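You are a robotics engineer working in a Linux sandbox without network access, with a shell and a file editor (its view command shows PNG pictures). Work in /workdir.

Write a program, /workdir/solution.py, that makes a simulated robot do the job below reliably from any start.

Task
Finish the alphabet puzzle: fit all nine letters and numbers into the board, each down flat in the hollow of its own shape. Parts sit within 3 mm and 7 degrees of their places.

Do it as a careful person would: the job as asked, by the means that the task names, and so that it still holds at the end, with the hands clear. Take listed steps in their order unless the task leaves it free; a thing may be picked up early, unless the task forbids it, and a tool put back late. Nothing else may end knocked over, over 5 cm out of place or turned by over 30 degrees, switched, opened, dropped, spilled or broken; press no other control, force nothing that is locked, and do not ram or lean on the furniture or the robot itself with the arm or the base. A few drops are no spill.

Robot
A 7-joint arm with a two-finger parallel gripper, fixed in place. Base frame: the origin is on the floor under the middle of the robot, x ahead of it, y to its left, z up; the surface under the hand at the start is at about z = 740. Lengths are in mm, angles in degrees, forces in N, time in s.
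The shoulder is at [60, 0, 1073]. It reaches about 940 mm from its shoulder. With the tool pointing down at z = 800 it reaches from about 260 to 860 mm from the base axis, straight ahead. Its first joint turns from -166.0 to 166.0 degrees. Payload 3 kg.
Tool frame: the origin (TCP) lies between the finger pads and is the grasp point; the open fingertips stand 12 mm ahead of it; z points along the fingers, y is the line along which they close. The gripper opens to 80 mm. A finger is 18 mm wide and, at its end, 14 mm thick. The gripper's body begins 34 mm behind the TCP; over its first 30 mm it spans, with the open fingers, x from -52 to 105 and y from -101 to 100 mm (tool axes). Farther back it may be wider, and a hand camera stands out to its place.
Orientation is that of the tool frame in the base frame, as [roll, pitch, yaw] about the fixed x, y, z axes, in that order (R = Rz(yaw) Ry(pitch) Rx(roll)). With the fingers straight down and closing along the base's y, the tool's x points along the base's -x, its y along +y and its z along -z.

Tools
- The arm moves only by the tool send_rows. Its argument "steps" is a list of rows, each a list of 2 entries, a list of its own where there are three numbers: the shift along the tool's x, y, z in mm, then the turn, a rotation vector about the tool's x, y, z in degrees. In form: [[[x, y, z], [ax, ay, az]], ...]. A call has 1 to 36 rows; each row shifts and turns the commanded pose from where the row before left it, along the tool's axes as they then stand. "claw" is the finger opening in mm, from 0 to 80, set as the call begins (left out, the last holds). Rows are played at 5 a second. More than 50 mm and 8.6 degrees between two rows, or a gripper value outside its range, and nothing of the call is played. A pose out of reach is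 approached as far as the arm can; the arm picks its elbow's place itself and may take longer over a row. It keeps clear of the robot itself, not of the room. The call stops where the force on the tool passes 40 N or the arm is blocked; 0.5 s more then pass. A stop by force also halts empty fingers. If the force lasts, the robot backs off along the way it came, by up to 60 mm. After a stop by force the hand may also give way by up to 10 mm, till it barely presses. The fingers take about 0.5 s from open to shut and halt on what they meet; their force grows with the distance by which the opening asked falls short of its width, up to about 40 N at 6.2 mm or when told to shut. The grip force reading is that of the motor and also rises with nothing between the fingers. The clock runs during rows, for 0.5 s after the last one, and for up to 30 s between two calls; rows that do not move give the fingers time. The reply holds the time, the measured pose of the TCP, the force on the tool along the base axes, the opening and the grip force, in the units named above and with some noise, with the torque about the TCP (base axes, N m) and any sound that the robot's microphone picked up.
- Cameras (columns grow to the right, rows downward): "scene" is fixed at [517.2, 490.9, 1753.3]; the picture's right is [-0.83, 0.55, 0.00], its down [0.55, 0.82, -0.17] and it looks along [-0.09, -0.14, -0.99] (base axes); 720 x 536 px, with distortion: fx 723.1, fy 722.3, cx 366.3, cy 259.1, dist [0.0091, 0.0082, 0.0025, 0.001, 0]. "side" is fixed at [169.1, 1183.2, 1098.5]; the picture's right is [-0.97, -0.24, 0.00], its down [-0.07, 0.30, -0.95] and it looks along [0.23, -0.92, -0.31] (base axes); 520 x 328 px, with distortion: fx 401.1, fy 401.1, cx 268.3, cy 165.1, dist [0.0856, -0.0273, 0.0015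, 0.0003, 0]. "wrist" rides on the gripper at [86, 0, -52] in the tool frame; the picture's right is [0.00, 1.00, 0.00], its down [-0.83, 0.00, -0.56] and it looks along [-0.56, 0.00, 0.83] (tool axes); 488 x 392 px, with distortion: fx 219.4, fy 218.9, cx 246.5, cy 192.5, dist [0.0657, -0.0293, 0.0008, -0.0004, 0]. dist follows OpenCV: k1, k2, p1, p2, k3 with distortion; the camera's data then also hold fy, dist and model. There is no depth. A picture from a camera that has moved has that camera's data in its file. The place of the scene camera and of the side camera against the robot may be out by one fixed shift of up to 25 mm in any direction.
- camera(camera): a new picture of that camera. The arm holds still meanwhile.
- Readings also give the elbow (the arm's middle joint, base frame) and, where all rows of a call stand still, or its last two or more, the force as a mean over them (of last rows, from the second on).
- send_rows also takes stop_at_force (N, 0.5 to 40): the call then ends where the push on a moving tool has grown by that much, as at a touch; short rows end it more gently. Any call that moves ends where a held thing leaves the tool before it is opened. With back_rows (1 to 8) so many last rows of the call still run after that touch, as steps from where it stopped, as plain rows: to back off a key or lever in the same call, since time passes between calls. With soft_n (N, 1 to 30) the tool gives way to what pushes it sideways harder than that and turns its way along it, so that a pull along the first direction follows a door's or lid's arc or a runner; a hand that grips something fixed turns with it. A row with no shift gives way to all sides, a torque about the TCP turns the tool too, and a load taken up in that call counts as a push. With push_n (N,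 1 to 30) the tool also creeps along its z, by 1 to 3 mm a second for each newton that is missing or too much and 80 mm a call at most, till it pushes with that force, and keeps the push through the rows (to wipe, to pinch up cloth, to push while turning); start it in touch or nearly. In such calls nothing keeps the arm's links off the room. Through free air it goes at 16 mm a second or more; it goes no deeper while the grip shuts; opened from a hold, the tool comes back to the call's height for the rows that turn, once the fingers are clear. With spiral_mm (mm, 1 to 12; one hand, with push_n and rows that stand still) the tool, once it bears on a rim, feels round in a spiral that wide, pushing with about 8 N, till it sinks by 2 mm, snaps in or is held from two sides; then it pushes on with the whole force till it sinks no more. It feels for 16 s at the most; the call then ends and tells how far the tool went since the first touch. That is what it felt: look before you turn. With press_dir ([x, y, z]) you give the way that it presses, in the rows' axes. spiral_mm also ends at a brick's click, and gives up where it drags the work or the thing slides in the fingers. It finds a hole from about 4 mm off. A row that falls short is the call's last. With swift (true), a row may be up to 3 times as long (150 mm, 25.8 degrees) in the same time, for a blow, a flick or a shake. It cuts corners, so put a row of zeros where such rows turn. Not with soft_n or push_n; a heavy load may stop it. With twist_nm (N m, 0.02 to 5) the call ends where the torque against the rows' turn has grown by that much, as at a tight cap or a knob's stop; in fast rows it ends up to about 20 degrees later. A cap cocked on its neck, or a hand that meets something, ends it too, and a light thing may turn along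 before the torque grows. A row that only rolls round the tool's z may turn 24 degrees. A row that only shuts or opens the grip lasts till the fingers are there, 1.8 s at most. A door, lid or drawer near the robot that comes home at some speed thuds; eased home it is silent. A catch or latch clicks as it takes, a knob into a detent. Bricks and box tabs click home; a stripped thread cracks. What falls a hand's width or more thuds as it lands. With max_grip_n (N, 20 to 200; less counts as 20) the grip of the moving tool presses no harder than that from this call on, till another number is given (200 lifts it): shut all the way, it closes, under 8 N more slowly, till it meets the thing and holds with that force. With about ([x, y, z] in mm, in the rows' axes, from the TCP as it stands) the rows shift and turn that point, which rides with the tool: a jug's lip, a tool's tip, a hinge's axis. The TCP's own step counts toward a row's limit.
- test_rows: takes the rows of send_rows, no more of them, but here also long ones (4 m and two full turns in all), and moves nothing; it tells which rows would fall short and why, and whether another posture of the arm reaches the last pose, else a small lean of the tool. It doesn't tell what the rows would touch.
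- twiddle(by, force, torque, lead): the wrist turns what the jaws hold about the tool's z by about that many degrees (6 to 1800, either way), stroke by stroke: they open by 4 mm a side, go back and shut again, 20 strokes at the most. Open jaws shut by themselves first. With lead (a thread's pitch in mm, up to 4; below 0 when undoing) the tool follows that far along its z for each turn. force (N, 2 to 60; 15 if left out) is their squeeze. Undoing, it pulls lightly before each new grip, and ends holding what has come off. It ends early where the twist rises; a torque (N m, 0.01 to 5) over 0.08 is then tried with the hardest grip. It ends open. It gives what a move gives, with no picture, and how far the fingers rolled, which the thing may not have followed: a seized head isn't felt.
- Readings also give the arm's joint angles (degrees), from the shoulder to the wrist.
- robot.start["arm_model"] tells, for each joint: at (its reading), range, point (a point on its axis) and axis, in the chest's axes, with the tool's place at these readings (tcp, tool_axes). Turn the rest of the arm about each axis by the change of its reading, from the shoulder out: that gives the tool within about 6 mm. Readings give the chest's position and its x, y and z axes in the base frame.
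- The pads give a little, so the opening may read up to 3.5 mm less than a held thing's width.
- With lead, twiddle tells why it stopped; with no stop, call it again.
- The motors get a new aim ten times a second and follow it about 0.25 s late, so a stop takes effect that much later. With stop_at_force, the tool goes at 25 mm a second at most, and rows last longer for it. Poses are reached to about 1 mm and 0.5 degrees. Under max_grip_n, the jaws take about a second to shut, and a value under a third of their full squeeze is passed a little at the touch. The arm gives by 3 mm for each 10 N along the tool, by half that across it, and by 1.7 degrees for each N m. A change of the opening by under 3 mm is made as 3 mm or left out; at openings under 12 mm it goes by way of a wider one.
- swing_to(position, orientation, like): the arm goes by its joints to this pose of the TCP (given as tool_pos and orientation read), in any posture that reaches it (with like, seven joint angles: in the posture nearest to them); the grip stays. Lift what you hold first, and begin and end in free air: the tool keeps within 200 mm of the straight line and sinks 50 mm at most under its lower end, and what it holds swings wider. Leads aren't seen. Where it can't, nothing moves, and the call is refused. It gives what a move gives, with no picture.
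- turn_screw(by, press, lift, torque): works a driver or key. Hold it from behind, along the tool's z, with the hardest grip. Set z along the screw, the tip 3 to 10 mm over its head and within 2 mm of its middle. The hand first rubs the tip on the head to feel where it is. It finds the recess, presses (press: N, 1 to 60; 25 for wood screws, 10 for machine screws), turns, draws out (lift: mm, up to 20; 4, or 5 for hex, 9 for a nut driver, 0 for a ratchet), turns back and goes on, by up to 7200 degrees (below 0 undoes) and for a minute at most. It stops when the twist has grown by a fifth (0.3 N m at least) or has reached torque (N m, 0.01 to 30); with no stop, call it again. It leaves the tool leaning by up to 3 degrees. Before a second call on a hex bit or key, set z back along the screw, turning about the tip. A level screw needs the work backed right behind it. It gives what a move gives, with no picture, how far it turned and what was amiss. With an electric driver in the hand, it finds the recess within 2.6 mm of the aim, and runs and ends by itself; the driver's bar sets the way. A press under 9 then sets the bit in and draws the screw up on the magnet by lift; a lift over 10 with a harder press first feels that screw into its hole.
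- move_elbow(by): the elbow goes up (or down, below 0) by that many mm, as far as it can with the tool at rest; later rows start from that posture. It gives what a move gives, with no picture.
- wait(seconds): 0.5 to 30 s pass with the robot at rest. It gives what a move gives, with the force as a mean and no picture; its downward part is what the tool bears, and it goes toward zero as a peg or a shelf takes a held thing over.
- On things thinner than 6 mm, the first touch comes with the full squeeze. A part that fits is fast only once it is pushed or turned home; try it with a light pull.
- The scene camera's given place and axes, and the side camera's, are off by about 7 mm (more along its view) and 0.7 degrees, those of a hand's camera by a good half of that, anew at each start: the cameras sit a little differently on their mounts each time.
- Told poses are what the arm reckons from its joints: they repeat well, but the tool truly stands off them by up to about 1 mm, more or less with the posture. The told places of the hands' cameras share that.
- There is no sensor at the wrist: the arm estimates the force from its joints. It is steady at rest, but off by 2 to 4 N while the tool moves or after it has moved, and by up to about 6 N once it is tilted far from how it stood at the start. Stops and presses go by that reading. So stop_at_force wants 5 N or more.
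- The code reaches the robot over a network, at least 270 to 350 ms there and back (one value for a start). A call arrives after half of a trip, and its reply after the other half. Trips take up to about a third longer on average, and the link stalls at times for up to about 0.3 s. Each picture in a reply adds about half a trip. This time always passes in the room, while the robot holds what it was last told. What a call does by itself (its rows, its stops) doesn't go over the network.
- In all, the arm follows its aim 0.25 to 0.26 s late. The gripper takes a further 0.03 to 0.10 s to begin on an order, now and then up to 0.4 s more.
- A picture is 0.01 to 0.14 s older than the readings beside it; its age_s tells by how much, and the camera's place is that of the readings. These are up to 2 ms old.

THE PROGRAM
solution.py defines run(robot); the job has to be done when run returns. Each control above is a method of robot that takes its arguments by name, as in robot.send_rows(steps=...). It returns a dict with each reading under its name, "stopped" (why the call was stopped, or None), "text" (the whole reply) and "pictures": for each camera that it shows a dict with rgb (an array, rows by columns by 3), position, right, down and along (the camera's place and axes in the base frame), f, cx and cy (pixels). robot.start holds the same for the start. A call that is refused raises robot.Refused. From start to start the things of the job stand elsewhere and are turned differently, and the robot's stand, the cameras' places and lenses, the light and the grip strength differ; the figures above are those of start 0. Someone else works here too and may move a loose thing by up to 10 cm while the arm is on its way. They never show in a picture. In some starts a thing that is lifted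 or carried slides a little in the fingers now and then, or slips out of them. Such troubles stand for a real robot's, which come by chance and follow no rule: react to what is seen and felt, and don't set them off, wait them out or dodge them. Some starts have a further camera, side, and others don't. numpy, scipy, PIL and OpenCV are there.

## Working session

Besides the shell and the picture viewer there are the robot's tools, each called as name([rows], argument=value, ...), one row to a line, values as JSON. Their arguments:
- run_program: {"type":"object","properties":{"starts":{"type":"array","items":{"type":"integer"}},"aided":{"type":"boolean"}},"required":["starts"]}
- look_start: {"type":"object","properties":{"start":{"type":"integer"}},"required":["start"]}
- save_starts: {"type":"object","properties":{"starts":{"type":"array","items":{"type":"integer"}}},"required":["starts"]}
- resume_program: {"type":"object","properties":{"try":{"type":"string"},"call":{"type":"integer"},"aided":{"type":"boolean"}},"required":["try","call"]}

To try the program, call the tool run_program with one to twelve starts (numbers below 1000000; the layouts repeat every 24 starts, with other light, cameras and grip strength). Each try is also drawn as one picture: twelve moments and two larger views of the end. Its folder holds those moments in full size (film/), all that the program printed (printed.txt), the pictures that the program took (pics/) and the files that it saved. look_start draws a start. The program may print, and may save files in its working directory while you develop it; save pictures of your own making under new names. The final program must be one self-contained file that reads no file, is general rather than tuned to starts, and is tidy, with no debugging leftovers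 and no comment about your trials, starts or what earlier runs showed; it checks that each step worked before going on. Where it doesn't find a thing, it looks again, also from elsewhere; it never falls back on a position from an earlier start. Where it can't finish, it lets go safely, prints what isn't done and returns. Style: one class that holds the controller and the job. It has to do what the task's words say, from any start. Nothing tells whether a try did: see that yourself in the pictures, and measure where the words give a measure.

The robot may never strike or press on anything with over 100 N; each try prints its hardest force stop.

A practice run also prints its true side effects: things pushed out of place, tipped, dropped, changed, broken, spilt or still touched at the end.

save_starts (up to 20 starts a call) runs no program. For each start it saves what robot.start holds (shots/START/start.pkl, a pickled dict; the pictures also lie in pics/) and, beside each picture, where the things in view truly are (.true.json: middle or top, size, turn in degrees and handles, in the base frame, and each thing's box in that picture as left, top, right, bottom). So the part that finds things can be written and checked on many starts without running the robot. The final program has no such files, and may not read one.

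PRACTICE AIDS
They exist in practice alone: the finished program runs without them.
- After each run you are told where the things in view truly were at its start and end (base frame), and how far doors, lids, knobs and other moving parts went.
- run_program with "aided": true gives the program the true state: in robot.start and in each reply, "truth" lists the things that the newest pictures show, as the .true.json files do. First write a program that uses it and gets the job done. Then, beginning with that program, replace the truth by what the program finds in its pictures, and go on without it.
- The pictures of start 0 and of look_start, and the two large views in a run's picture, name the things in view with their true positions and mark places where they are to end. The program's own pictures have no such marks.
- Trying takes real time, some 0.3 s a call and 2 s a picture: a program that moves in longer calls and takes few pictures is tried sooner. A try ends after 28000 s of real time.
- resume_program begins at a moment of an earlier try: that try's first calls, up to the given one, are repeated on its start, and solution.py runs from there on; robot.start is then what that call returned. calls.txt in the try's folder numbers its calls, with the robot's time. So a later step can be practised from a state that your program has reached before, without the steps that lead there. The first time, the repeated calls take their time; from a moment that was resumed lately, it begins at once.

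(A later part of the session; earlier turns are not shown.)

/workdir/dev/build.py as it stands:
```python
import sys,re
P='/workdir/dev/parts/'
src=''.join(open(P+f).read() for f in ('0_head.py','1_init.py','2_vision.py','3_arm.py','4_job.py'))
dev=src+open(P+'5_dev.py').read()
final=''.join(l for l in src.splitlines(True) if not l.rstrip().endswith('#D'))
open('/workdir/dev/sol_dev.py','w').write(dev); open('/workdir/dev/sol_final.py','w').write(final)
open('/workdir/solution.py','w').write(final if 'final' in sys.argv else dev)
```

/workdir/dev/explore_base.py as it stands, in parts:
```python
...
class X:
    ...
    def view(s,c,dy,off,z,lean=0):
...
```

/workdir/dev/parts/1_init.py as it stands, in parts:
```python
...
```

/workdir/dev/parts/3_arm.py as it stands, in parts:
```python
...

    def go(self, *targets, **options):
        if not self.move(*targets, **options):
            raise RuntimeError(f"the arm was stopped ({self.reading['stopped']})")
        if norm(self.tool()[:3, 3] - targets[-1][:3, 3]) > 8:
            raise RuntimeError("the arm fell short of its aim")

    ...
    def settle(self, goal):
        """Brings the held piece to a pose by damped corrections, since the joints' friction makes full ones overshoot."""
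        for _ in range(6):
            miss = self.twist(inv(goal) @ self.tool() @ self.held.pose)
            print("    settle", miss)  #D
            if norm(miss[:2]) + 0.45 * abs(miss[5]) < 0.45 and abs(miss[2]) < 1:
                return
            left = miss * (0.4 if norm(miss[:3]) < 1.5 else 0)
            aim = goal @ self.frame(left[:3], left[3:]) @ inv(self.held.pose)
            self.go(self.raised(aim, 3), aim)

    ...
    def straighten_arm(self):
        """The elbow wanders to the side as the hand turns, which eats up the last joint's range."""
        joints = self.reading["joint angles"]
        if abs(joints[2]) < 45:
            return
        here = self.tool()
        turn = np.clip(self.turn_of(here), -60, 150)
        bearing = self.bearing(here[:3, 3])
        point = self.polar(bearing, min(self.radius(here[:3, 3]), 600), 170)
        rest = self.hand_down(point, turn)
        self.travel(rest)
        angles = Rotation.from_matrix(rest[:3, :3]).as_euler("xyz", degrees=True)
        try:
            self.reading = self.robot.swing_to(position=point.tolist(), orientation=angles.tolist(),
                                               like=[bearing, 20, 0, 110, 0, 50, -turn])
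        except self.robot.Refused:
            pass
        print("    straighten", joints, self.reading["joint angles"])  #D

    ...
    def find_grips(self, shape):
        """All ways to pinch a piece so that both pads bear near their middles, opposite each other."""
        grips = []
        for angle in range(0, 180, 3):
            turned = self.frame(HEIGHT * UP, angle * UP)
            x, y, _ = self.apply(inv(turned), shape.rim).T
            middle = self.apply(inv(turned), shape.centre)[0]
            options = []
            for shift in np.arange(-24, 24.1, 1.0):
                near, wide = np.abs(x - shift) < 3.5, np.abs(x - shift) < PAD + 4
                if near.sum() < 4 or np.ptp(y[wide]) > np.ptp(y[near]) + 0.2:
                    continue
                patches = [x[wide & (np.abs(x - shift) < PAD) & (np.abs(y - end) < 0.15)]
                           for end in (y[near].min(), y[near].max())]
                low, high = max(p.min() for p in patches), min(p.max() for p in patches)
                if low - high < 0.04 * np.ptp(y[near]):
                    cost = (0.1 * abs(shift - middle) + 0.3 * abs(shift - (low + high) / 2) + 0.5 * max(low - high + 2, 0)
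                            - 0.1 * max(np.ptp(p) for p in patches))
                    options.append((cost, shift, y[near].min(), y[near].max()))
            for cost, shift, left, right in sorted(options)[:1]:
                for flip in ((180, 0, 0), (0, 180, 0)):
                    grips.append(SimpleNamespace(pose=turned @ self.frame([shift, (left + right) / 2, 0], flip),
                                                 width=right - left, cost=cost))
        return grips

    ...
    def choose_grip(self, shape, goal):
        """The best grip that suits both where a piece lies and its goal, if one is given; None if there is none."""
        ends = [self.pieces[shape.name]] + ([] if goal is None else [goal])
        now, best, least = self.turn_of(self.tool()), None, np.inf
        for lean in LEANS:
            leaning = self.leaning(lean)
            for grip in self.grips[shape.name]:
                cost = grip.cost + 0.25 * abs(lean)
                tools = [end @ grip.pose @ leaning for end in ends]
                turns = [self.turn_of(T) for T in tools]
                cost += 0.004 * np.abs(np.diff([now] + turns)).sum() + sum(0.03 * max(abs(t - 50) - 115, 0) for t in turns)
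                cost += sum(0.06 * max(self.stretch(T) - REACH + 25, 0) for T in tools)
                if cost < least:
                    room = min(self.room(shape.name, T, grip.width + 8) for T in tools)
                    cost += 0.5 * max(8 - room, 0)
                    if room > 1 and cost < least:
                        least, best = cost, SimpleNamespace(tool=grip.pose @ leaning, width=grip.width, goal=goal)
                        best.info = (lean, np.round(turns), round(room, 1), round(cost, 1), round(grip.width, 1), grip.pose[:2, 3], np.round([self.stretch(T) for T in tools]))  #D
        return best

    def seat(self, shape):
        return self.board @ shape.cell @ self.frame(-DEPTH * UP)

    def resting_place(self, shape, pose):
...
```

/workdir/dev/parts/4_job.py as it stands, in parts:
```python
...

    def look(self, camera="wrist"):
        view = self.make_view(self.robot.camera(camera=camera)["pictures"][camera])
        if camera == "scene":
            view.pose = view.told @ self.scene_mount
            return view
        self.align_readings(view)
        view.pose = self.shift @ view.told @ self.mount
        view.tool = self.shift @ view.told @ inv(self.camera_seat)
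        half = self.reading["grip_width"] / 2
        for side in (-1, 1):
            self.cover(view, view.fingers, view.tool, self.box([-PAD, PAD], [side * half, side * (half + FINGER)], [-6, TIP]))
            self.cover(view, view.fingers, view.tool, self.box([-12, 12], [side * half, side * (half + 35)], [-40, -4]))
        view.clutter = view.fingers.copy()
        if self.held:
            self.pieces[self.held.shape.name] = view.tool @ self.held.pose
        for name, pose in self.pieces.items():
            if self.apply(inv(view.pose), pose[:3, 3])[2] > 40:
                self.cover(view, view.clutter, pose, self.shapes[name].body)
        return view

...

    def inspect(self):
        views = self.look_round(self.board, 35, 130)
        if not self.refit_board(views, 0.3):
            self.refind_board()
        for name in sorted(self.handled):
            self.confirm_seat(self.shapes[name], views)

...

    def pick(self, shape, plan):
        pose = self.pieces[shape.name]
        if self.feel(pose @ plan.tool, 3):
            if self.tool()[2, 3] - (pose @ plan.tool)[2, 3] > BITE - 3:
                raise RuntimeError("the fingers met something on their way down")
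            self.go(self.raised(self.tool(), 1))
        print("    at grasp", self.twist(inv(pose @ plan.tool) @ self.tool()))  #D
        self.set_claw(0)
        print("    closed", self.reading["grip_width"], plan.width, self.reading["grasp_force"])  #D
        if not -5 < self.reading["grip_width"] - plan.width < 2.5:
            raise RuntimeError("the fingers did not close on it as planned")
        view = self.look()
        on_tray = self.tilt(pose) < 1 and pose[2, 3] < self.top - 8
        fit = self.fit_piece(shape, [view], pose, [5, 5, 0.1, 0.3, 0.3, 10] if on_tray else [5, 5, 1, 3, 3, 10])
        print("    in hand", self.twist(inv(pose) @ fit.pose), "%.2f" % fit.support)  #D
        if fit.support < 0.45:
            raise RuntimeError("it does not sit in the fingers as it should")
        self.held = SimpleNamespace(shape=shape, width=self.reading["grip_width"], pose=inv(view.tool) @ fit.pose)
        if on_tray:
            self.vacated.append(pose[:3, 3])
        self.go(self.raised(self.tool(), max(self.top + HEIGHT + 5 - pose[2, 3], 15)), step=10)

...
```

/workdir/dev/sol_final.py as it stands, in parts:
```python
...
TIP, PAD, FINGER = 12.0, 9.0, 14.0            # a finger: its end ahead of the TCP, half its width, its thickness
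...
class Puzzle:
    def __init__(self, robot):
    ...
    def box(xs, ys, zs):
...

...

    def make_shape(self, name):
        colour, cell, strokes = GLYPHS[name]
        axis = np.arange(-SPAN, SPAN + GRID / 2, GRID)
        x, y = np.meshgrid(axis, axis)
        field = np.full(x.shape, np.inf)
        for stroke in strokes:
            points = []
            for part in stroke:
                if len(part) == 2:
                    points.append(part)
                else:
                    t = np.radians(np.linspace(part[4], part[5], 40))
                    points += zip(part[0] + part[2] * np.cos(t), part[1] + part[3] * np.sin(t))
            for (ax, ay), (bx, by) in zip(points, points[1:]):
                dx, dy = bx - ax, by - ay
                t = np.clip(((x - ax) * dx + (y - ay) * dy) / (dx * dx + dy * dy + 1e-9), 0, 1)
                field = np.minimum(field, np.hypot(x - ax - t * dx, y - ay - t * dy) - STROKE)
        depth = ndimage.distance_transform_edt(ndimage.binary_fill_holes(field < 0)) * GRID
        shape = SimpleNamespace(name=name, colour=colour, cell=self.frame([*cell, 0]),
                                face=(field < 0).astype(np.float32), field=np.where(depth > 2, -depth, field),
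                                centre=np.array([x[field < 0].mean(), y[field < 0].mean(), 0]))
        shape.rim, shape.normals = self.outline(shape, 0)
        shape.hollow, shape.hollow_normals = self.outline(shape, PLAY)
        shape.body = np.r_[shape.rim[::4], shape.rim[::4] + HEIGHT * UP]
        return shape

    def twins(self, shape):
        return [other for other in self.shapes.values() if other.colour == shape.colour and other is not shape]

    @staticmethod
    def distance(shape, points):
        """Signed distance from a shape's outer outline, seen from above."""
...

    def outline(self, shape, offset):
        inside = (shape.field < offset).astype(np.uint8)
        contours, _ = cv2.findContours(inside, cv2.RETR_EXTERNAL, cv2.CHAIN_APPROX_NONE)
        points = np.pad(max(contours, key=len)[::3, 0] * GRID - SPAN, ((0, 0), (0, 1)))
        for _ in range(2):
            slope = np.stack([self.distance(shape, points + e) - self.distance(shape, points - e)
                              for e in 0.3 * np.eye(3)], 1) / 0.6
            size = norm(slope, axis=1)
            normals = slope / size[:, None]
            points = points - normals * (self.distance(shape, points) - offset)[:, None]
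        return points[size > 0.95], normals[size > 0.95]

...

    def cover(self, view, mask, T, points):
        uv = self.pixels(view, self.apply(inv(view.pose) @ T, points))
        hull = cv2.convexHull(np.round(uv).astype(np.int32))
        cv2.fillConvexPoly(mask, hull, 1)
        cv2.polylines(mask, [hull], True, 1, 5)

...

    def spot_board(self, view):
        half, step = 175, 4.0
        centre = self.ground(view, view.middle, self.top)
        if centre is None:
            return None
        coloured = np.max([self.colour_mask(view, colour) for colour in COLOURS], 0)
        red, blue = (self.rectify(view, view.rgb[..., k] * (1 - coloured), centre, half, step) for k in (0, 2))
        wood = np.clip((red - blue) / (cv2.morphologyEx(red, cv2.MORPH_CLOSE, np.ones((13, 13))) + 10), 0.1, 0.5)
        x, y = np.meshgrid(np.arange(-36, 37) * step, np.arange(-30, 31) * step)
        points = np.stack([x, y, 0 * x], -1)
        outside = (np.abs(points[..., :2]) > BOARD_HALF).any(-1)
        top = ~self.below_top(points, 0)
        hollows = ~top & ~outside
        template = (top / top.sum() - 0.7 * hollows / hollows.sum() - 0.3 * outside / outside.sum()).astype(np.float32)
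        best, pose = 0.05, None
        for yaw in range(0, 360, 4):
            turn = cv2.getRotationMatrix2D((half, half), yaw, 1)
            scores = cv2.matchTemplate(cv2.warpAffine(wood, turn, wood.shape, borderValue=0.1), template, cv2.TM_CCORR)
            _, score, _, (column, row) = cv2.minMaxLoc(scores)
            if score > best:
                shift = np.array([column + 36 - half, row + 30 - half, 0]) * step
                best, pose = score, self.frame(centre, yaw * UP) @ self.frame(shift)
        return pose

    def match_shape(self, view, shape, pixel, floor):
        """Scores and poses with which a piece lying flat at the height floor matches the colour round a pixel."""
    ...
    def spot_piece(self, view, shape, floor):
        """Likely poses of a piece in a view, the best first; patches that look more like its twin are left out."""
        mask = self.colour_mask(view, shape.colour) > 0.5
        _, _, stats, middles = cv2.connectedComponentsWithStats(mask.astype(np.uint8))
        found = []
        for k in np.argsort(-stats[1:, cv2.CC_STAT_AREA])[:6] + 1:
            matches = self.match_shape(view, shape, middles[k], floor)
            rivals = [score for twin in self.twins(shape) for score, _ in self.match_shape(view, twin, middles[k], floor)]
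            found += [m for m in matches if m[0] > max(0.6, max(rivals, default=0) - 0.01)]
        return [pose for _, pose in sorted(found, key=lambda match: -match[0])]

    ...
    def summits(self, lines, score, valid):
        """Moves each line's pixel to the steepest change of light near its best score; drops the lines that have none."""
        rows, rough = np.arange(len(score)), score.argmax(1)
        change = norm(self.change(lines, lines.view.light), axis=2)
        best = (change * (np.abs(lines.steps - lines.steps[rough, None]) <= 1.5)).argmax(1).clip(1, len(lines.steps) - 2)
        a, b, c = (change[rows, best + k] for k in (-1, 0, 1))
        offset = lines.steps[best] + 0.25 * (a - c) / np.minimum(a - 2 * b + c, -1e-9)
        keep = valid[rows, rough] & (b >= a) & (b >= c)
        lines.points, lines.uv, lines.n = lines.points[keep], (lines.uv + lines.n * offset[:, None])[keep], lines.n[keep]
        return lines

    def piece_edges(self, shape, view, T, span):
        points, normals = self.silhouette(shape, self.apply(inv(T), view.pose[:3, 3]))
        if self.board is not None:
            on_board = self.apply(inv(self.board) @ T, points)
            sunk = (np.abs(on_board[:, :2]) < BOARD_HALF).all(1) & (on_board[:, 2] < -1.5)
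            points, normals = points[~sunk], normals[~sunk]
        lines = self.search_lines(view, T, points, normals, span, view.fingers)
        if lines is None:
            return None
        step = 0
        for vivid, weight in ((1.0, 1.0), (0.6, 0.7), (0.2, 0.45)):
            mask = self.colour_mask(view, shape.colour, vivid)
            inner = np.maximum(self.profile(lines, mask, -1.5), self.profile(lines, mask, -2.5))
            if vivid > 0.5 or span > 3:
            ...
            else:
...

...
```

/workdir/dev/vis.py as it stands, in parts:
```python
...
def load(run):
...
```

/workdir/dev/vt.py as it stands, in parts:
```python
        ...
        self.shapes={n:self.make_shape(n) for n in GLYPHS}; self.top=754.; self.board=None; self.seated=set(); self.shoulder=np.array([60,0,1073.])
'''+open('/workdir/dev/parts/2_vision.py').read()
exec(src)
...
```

run_program(starts=[46,48,49,50,51,52], aided=true)

```text
start 46: the program ran to its end; ended at 391 s after 203 calls; force stops 0; side effects: none; picture: runs/016_start46/film.png
truly, at the start (base frame, mm): puzzle board middle [388.0, 583.0, 747.0], turned -121.0 degrees; pink capital letter middle [561.0, 449.0, 753.0], turned -80.0 degrees; yellow capital letter middle [169.0, 676.0, 753.0], turned -25.0 degrees; green capital letter middle [216.0, 854.0, 753.0], turned 95.0 degrees; red small letter middle [551.0, 309.0, 753.0], turned 20.0 degrees; orange small letter middle [103.0, 742.0, 753.0], turned -95.0 degrees; blue small letter middle [487.0, 375.0, 753.0], turned -155.0 degrees; purple number middle [193.0, 766.0, 753.0], turned 30.0 degrees; blue number middle [626.0, 384.0, 753.0], turned -20.0 degrees; red number middle [281.0, 790.0, 753.0], turned -65.0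 degrees; puzzle tray middle [562.0, 385.0, 746.0], turned -45.0 degrees
truly, at the end (base frame, mm): puzzle board middle [344.0, 525.0, 747.0], turned -120.0 degrees; pink capital letter middle [446.0, 564.0, 757.0], turned -121.0 degrees; yellow capital letter middle [404.0, 490.0, 757.0], turned -120.0 degrees; green capital letter middle [361.0, 416.0, 757.0], turned -120.0 degrees; red small letter middle [387.0, 599.0, 757.0], turned -121.0 degrees; orange small letter middle [345.0, 525.0, 757.0], turned -120.0 degrees; blue small letter middle [302.0, 451.0, 757.0], turned -120.0 degrees; purple number middle [327.0, 633.0, 757.0], turned -120.0 degrees; blue number middle [284.0, 559.0, 757.0], turned -120.0 degrees; red number middle [242.0, 485.0, 757.0], turned -120.0 degrees; puzzle tray middle [562.0, 385.0, 746.0], turned -45.0 degrees; puzzle tray middle [192.0, 766.0, 746.0], turned -45.0 degrees
Piece C: there is no way to grip it
All nine pieces lie in their hollows.

start 48: the program ran to its end; ended at 413 s after 211 calls; force stops 0; side effects: none; picture: runs/016_start48/film.png
truly, at the start (base frame, mm): puzzle board middle [455.0, 445.0, 747.0], turned -43.0 degrees; pink capital letter middle [672.0, 351.0, 753.0], turned -76.0 degrees; yellow capital letter middle [270.0, 565.0, 753.0], turned -25.0 degrees; green capital letter middle [318.0, 742.0, 753.0], turned 95.0 degrees; red small letter middle [672.0, 211.0, 753.0], turned 24.0 degrees; orange small letter middle [204.0, 631.0, 753.0], turned -95.0 degrees; blue small letter middle [604.0, 272.0, 753.0], turned -151.0 degrees; purple number middle [294.0, 655.0, 753.0], turned 30.0 degrees; blue number middle [742.0, 290.0, 753.0], turned -16.0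 degrees; red number middle [383.0, 678.0, 753.0], turned -65.0 degrees; puzzle tray middle [678.0, 288.0, 746.0], turned -41.0 degrees
truly, at the end (base frame, mm): puzzle board middle [455.0, 445.0, 747.0], turned -42.0 degrees; pink capital letter middle [437.0, 553.0, 757.0], turned -42.0 degrees; yellow capital letter middle [502.0, 495.0, 757.0], turned -42.0 degrees; green capital letter middle [565.0, 438.0, 757.0], turned -42.0 degrees; red small letter middle [391.0, 502.0, 757.0], turned -43.0 degrees; orange small letter middle [454.0, 445.0, 757.0], turned -43.0 degrees; blue small letter middle [518.0, 387.0, 757.0], turned -42.0 degrees; purple number middle [346.0, 451.0, 757.0], turned -43.0 degrees; blue number middle [409.0, 394.0, 757.0], turned -42.0 degrees; red number middle [472.0, 336.0, 757.0], turned -42.0 degrees; puzzle tray middle [293.0, 654.0, 746.0], turned -45.0 degrees; puzzle tray middle [678.0, 288.0, 746.0], turned -41.0 degrees
Piece A: the arm was stopped (stopped in row 8: the held thing left th
All nine pieces lie in their hollows.

start 49: the program ran to its end; ended at 395 s after 204 calls; force stops 0; side effects: none; picture: runs/016_start49/film.png
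truly, at the start (base frame, mm): puzzle board middle [581.0, -11.0, 747.0], turned -85.0 degrees; pink capital letter middle [664.0, -229.0, 753.0], turned -125.0 degrees; yellow capital letter middle [540.0, 209.0, 753.0], turned -70.0 degrees; green capital letter middle [699.0, 300.0, 753.0], turned 50.0 degrees; red small letter middle [559.0, -321.0, 753.0], turned -25.0 degrees; orange small letter middle [540.0, 302.0, 753.0], turned -140.0 degrees; blue small letter middle [559.0, -229.0, 753.0], turned 160.0 degrees; purple number middle [621.0, 255.0, 753.0], turned -15.0 degrees; blue number middle [664.0, -321.0, 753.0], turned -65.0 degrees; red number middle [700.0, 209.0, 753.0], turned -110.0 degrees; puzzle tray middle [620.0, -275.0, 746.0], turned -90.0 degrees
truly, at the end (base frame, mm): puzzle board middle [671.0, -7.0, 747.0], turned -81.0 degrees; pink capital letter middle [725.0, 89.0, 757.0], turned -80.0 degrees; yellow capital letter middle [738.0, 4.0, 757.0], turned -81.0 degrees; green capital letter middle [753.0, -79.0, 757.0], turned -81.0 degrees; red small letter middle [656.0, 78.0, 757.0], turned -81.0 degrees; orange small letter middle [671.0, -6.0, 757.0], turned -80.0 degrees; blue small letter middle [685.0, -91.0, 757.0], turned -81.0 degrees; purple number middle [588.0, 66.0, 757.0], turned -80.0 degrees; blue number middle [603.0, -19.0, 757.0], turned -81.0 degrees; red number middle [617.0, -103.0, 757.0], turned -81.0 degrees; puzzle tray middle [620.0, -275.0, 746.0], turned -90.0 degrees; puzzle tray middle [620.0, 255.0, 746.0], turned -90.0 degrees
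Board: its top was not felt where it was seen
All nine pieces lie in their hollows.

start 50: the program ran to its end; ended at 382 s after 198 calls; force stops 1, the hardest at 40 N; side effects: none; picture: runs/016_start50/film.png
truly, at the start (base frame, mm): puzzle board middle [434.0, 503.0, 747.0], turned -46.0 degrees; pink capital letter middle [653.0, 399.0, 753.0], turned -74.0 degrees; yellow capital letter middle [238.0, 600.0, 753.0], turned -24.0 degrees; green capital letter middle [283.0, 778.0, 753.0], turned 96.0 degrees; red small letter middle [659.0, 259.0, 753.0], turned 26.0 degrees; orange small letter middle [172.0, 665.0, 753.0], turned -94.0 degrees; blue small letter middle [588.0, 317.0, 753.0], turned -149.0 degrees; purple number middle [261.0, 690.0, 753.0], turned 31.0 degrees; blue number middle [725.0, 342.0, 753.0], turned -14.0 degrees; red number middle [349.0, 715.0, 753.0], turned -64.0 degrees; puzzle tray middle [260.0, 689.0, 746.0], turned -44.0 degrees
truly, at the end (base frame, mm): puzzle board middle [434.0, 503.0, 747.0], turned -46.0 degrees; pink capital letter middle [424.0, 613.0, 757.0], turned -46.0 degrees; yellow capital letter middle [484.0, 550.0, 757.0], turned -46.0 degrees; green capital letter middle [543.0, 490.0, 757.0], turned -46.0 degrees; red small letter middle [375.0, 564.0, 757.0], turned -46.0 degrees; orange small letter middle [434.0, 504.0, 757.0], turned -46.0 degrees; blue small letter middle [493.0, 441.0, 757.0], turned -46.0 degrees; purple number middle [325.0, 517.0, 757.0], turned -46.0 degrees; blue number middle [384.0, 455.0, 757.0], turned -46.0 degrees; red number middle [443.0, 393.0, 757.0], turned -46.0 degrees; puzzle tray middle [260.0, 689.0, 746.0], turned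 -44.0 degrees; puzzle tray middle [662.0, 336.0, 746.0], turned -39.0 degrees
All nine pieces lie in their hollows.

start 51: the program ran to its end; ended at 395 s after 206 calls; force stops 0; side effects: none; picture: runs/016_start51/film.png
truly, at the start (base frame, mm): puzzle board middle [451.0, 436.0, 747.0], turned -155.0 degrees; pink capital letter middle [667.0, 343.0, 753.0], turned -80.0 degrees; yellow capital letter middle [270.0, 565.0, 753.0], turned -25.0 degrees; green capital letter middle [318.0, 742.0, 753.0], turned 95.0 degrees; red small letter middle [657.0, 203.0, 753.0], turned 20.0 degrees; orange small letter middle [204.0, 631.0, 753.0], turned -95.0 degrees; blue small letter middle [593.0, 269.0, 753.0], turned -155.0 degrees; purple number middle [294.0, 655.0, 753.0], turned 30.0 degrees; blue number middle [732.0, 278.0, 753.0], turned -20.0 degrees; red number middle [383.0, 678.0, 753.0], turned -65.0 degrees; puzzle tray middle [293.0, 654.0, 746.0], turned -45.0 degrees
truly, at the end (base frame, mm): puzzle board middle [451.0, 436.0, 747.0], turned -155.0 degrees; pink capital letter middle [558.0, 411.0, 757.0], turned -155.0 degrees; yellow capital letter middle [480.0, 373.0, 757.0], turned -155.0 degrees; green capital letter middle [405.0, 337.0, 757.0], turned -154.0 degrees; red small letter middle [529.0, 472.0, 757.0], turned -154.0 degrees; orange small letter middle [452.0, 435.0, 757.0], turned -155.0 degrees; blue small letter middle [375.0, 399.0, 757.0], turned -155.0 degrees; purple number middle [499.0, 535.0, 757.0], turned -154.0 degrees; blue number middle [421.0, 498.0, 757.0], turned -155.0 degrees; red number middle [344.0, 461.0, 757.0], turned -155.0 degrees; puzzle tray middle [293.0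, 654.0, 746.0], turned -45.0 degrees; puzzle tray middle [668.0, 279.0, 746.0], turned -45.0 degrees
All nine pieces lie in their hollows.

start 52: the program ran to its end; ended at 376 s after 199 calls; force stops 0; side effects: none; picture: runs/016_start52/film.png
truly, at the start (base frame, mm): puzzle board middle [640.0, 137.0, 747.0], turned -88.0 degrees; pink capital letter middle [664.0, -76.0, 753.0], turned -126.0 degrees; yellow capital letter middle [534.0, 363.0, 753.0], turned -73.0 degrees; green capital letter middle [698.0, 445.0, 753.0], turned 47.0 degrees; red small letter middle [557.0, -166.0, 753.0], turned -26.0 degrees; orange small letter middle [540.0, 456.0, 753.0], turned -143.0 degrees; blue small letter middle [560.0, -74.0, 753.0], turned 159.0 degrees; purple number middle [618.0, 404.0, 753.0], turned -18.0 degrees; blue number middle [662.0, -169.0, 753.0], turned -66.0 degrees; red number middle [694.0, 354.0, 753.0], turned -113.0 degrees; puzzle tray middle [619.0, -121.0, 746.0], turned -91.0 degrees
truly, at the end (base frame, mm): puzzle board middle [640.0, 137.0, 747.0], turned -88.0 degrees; pink capital letter middle [705.0, 226.0, 757.0], turned -88.0 degrees; yellow capital letter middle [708.0, 138.0, 757.0], turned -88.0 degrees; green capital letter middle [712.0, 55.0, 757.0], turned -88.0 degrees; red small letter middle [637.0, 222.0, 757.0], turned -88.0 degrees; orange small letter middle [641.0, 138.0, 757.0], turned -88.0 degrees; blue small letter middle [643.0, 52.0, 757.0], turned -88.0 degrees; purple number middle [568.0, 220.0, 757.0], turned -88.0 degrees; blue number middle [570.0, 134.0, 757.0], turned -88.0 degrees; red number middle [573.0, 48.0, 757.0], turned -88.0 degrees; puzzle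 tray middle [619.0, -121.0, 746.0], turned -91.0 degrees; puzzle tray middle [617.0, 405.0, 746.0], turned -93.0 degrees
All nine pieces lie in their hollows.
```

```bash
cd /workdir/dev; cat > t_force.py <<'E'
import pickle,numpy as np,glob,sys
np.set_printoptions(precision=2,suppress=True,linewidth=200)
for f in sorted(sum((glob.glob(f'/workdir/runs/{a}*/log.pkl') for a in sys.argv[1:]),[])):
    L=pickle.load(open(f,'rb'))
    for i,(n,k,r) in enumerate(L):
        if isinstance(r,dict) and r.get('stopped') and 'limit' in r['stopped']:
            print(f[14:26],i,n,{a:b for a,b in k.items() if a!='steps'},len(k['steps']),r['stopped'][:70],r['tool_pos'],r['contact_force'],r['grip_width'],np.array(k['steps'][0][0]))
            for j in range(i-2,i+2):
                n2,k2,r2=L[j]; print('  ',j,n2,r2.get('tool_pos'),r2.get('contact_force'),r2.get('grip_width'),(r2.get('stopped') or '')[:60])
E
python t_force.py 016; grep -n -B6 -A22 "no way" ../runs/016_start46/debug.txt | cut -c1-190; grep -E "survey|calib" ../runs/016_start46/debug.txt
```

```text
016_start50/ 8 send_rows {'stop_at_force': 6} 27 stopped in row 5: the force on the tool passed its limit at 40 N (the  [440.1, 446.4, 766.3] [-0.1, -1.7, -1.3] 0.0 [-0.01  0.01  0.5 ]
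   6 send_rows [440.7, 446.2, 779.4] [-1.2, 0.0, -1.3] 0.0 
   7 send_rows [440.3, 446.4, 766.4] [-1.5, 0.2, -0.4] 0.0 stopped in row 33: the force on the tool changed by as much 
   8 send_rows [440.1, 446.4, 766.3] [-0.1, -1.7, -1.3] 0.0 stopped in row 5: the force on the tool passed its limit at 
   9 send_rows [440.5, 446.9, 813.6] [-1.1, 0.6, -0.7] 0.0 
194-    settle [-0.13  0.28  0.11 -0.06  0.04 -0.16]
195-    stopped: stopped in row 14: the force on the tool changed by as much as was asked; the commanded pose now lies on the row's line, as far along as the tool got [230.3, 492.3, 771.0] [
196-    INSERT (0, 0) [-0.2  -0.22 -0.04  0.16 -0.    0.23] tool [-0.16 -0.25]
197-    [pic 170]
198-    seated? 3 [-0.66  0.17 -0.68  0.23  0.18 -0.22] 0.80 gap 1.11
199-  piece Piece C t 323.7 [39.3, 29.1, 30.2, 129.4, -45.9, 32.0, -58.3]
200:Piece C: there is no way to grip it
201-  piece Piece C t 326.2 [36.2, 24.1, 34.2, 131.0, -40.4, 34.5, -62.5]
202-    [pic 174]
203-    [pic 176]
204-    locate C ['0.95'] [216.36 854.43 743.62   0.    -0.    95.06]
205-    [pic 178]
206-    locate C ['0.96'] [216.41 854.49 743.77  -0.    -0.    94.84]
207-    plan True (36, array([162., -27.]), np.float64(10.6), np.float64(11.1), np.float64(52.7), array([0.09, 1.98]), array([703., 559.]))
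208-    [pic 180]
209-    two views [-0.04 -0.07  0.2  -0.   -0.    0.09] 0.93
210-    at grasp [-0.73 -0.14  0.3  -0.17 -0.    0.1 ]
211-    closed 51.6 52.656836028064134 36.0
212-    [pic 183]
213-    in hand [-0.13  0.37 -0.01  0.05  0.06  0.14] 0.98
214-    [pic 186]
215-    hold change [-0.07  0.04  0.01  0.2   0.13  0.17] 0.96 gap 0.19 gain 0.12 51.6
216-    board change [ 0.43  0.51 -0.1   0.    0.   -0.04] 1.00
217-    [pic 189]
218-    hold change [-0.01  0.05  0.01  0.46  0.3   0.29] 0.83 gap 0.33 gain 0.10 51.6
219-    board change [-0.37 -0.29  0.07 -0.   -0.   -0.03] 1.00
220-    settle [-0.11  1.06 -0.36  0.13  0.18 -0.13]
221-    settle [-0.18 -0.6   0.64  0.13  0.18 -0.13]
222-    settle [ 0.61  0.44 -0.86  0.13  0.18 -0.13]
  calibration [ 4.05  1.25  5.04 -0.38 -0.04  0.33  4.57  4.31  0.   -0.02  0.06 -0.29] top 754.3000000000001 mad [0.16 0.14 0.15 0.18]
  survey {'b': [98.0, 749.0, -95.0], 'a': [557.0, 301.0, 20.0], 'c': [490.0, 369.0, -155.0], 'B': [165.0, 682.0, -25.0], '2': [634.0, 378.0, -20.0], 'A': [567.0, 445.0, -80.0], '1': [191.0, 773.0, 30.0], '3': [283.0, 798.0, -65.0], 'C': [216.0, 865.0, 95.0]}
```

```bash
cd /workdir/dev; python - <<'E'
def sub(p,*pairs):
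    s=open(p).read()
    for a,b in pairs:
        assert s.count(a)==1,(p,a,s.count(a))
        s=s.replace(a,b)
    open(p,'w').write(s)
sub('parts/2_vision.py',
('''            rivals = [score for twin in self.twins(shape) for score, _ in self.match_shape(view, twin, middles[k], floor)]
            found += [m for m in matches if m[0] > max(0.6, max(rivals, default=0) - 0.01)]
''','''            rivals = [m[0] for twin in self.twins(shape) for m in self.match_shape(view, twin, middles[k], floor)]
            found += [m for m in matches if m[0] > max(0.6, max(rivals, default=0) - 0.01)]
'''),
('''"""Moves each line's pixel to the steepest change of light near its best score; drops the lines that have none."""''',
 '''"""Moves each line's pixel to the steepest change of light near its best score; drops lines that have none."""'''),
('''        best = (change * (np.abs(lines.steps - lines.steps[rough, None]) <= 1.5)).argmax(1).clip(1, len(lines.steps) - 2)
''','''        near = np.abs(lines.steps - lines.steps[rough, None]) <= 1.5
        best = (change * near).argmax(1).clip(1, len(lines.steps) - 2)
'''),
('''        lines.points, lines.uv, lines.n = lines.points[keep], (lines.uv + lines.n * offset[:, None])[keep], lines.n[keep]
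''','''        lines.uv = (lines.uv + lines.n * offset[:, None])[keep]
        lines.points, lines.n = lines.points[keep], lines.n[keep]
'''),
('''    def make_shape(self, name):
''','''    def make_shape(self, name):
        """A piece's face, its distance field, and the outlines of the piece and of its hollow."""
'''),
('''    def twins(self, shape):
''','''    def twins(self, shape):
        """The other pieces of the same colour."""
'''),
('''    def outline(self, shape, offset):
''','''    def outline(self, shape, offset):
        """Points and outward normals of the line that runs round a shape at the given distance."""
'''),
('''    def cover(self, view, mask, T, points):
''','''    def cover(self, view, mask, T, points):
        """Marks in a mask what a body with these corners hides."""
'''),
('''    def spot_board(self, view):
''','''    def spot_board(self, view):
        """The board's rough pose, by its pattern of pale wood and dark hollows; None if it does not show."""
'''),
('''    def piece_edges(self, shape, view, T, span):
''','''    def piece_edges(self, shape, view, T, span):
        """Edges at which a piece's colour ends, within span pixels of its outline at the pose T."""
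'''))
sub('parts/3_arm.py',
('''"""Brings the held piece to a pose by damped corrections, since the joints' friction makes full ones overshoot."""''',
 '''"""Brings the held piece to a pose by damped corrections; the joints' friction makes full ones overshoot."""'''),
('''                    cost = (0.1 * abs(shift - middle) + 0.3 * abs(shift - (low + high) / 2) + 0.5 * max(low - high + 2, 0)
                            - 0.1 * max(np.ptp(p) for p in patches))
''','''                    cost = (0.1 * abs(shift - middle) + 0.3 * abs(shift - (low + high) / 2)
                            + 0.5 * max(low - high + 2, 0) - 0.1 * max(np.ptp(p) for p in patches))
'''),
('''                cost += 0.004 * np.abs(np.diff([now] + turns)).sum() + sum(0.03 * max(abs(t - 50) - 115, 0) for t in turns)
''','''                cost += 0.004 * np.abs(np.diff([now] + turns)).sum()
                cost += sum(0.03 * max(abs(turn - 50) - 115, 0) for turn in turns)
'''),
('''    def go(self, *targets, **options):
''','''    def go(self, *targets, **options):
        """Like move, for ways on which the arm has to arrive."""
'''),
('''    def seat(self, shape):
''','''    def seat(self, shape):
        """A piece's pose when it lies in its hollow."""
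'''),
('''"""The elbow wanders to the side as the hand turns, which eats up the last joint's range."""''',
 '''"""Brings the elbow back up if it has wandered to the side, which eats up the last joint's range."""'''),
('''        except self.robot.Refused:
            pass
''','''        except self.robot.Refused as refusal:
            print(f"The arm keeps its posture: {refusal}")
'''))
sub('parts/4_job.py',
('''        for side in (-1, 1):
            self.cover(view, view.fingers, view.tool, self.box([-PAD, PAD], [side * half, side * (half + FINGER)], [-6, TIP]))
            self.cover(view, view.fingers, view.tool, self.box([-12, 12], [side * half, side * (half + 35)], [-40, -4]))
''','''        for corners in (self.box([-PAD, PAD], [half, half + FINGER], [-6, TIP]),
                        self.box([-12, 12], [half, half + 35], [-40, -4])):
            for side in (-1, 1):
                self.cover(view, view.fingers, view.tool, corners * [1, side, 1])
'''),
('''    def look(self, camera="wrist"):
''','''    def look(self, camera="wrist"):
        """A new view, with the camera's corrected pose and masks of what the fingers and the pieces hide."""
'''),
('''    def inspect(self):
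''','''    def inspect(self):
        """Checks anew, from two sides, which of the pieces lie in their hollows."""
'''),
('''    def pick(self, shape, plan):
''','''    def pick(self, shape, plan):
        """Grips a piece, measures how it sits in the fingers, and lifts it over the others."""
'''))
E
python build.py; awk 'length>120{print FILENAME":"FNR": "length": "$0}' sol_final.py; grep -n -B3 -A2 -E "^    # ----|^class|^def " sol_final.py | grep -v '^--$' | cut -c1-100 | head -80; grep -n -E "pickle|open\(|truth|#D|start [0-9]" sol_final.py; wc -l sol_final.py
```

```text
46-UP = np.array([0.0, 0.0, 1.0])
47-
48-
49:class Puzzle:
50-    def __init__(self, robot):
51-        self.robot = robot
64-        self.vacated = []       # flat spots on which a piece has lain
65-        self.held = None
66-
67:    # ---- Geometry ----
68-
69-    @staticmethod
99-        """The farthest that any point of a piece is from itself in two poses."""
100-        return norm(self.apply(A, shape.body) - self.apply(B, shape.body), axis=1).max()
101-
102:    # ---- Shapes ----
103-
104-    def make_shape(self, name):
183-        free = self.clearances(shape, points + 1.5 * normals, eye, levels).min(1) > 0.7
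184-        return points[free], normals[free]
185-
186:    # ---- Pictures ----
187-
188-    def make_view(self, picture):
246-                                         * np.clip(1.5 * view.hsv[..., 2] / value / (3.5 - 2.5 *
247-        return view.masks[colour, vivid]
248-
249:    # ---- Rough finding, by templates ----
250-
251-    def spot_board(self, view):
309-            found += [m for m in matches if m[0] > max(0.6, max(rivals, default=0) - 0.01)]
310-        return [pose for _, pose in sorted(found, key=lambda match: -match[0])]
311-
312:    # ---- Exact measuring, by edges ----
313-
314-    def search_lines(self, view, T, points, normals, span, hidden):
444-            if best.support > 0.9:
445-                break
446-        return best
447:    # ---- The arm ----
448-
449-    def tool(self):
580-        except self.robot.Refused as refusal:
581-            print(f"The arm keeps its posture: {refusal}")
582-
583:    # ---- Grips ----
584-
585-    def find_grips(self, shape):
683-                break
684-        return T
685-
686:    # ---- Looking ----
687-
688-    def align_readings(self, view):
919-        for name in sorted(self.handled):
920-            self.confirm_seat(self.shapes[name], views)
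921-
922:    # ---- The job ----
923-
924-    def approach(self, shape):
1073-        print("Not in their hollows: " + ", ".join(missing) if missing else "All nine pieces li
1074-
1075-
1076:def run(robot):
1077-    Puzzle(robot).run()
1077 sol_final.py
```

```bash
cd /workdir/dev; printf '\n' >> parts/2_vision.py; python - <<'E'
p='parts/1_init.py'; s=open(p).read()
s=s.replace("    def __init__(self, robot):\n",'    """The controller and the job."""\n\n    def __init__(self, robot):\n',1)
open(p,'w').write(s)
E
python build.py final; cmp sol_final.py ../solution.py && python -c "
import ast;t=ast.parse(open('/workdir/solution.py').read());print([type(n).__name__+':'+getattr(n,'name','') for n in t.body if isinstance(n,(ast.ClassDef,ast.FunctionDef))])"; grep -n "print(" ../solution.py; sed -n 447,451p ../solution.py; md5sum ../solution.py
```

```text
['ClassDef:Puzzle', 'FunctionDef:run']
584:            print(f"The arm keeps its posture: {refusal}")
1047:                print(f"While setting down: {trouble}")
1062:                print(f"{label}: {trouble}")
1076:        print("Not in their hollows: " + ", ".join(missing) if missing else "All nine pieces lie in their hollows.")
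                break
        return best

    # ---- The arm ----

770508b4e08e4e54f1601ed3697c03c7  ../solution.py
```

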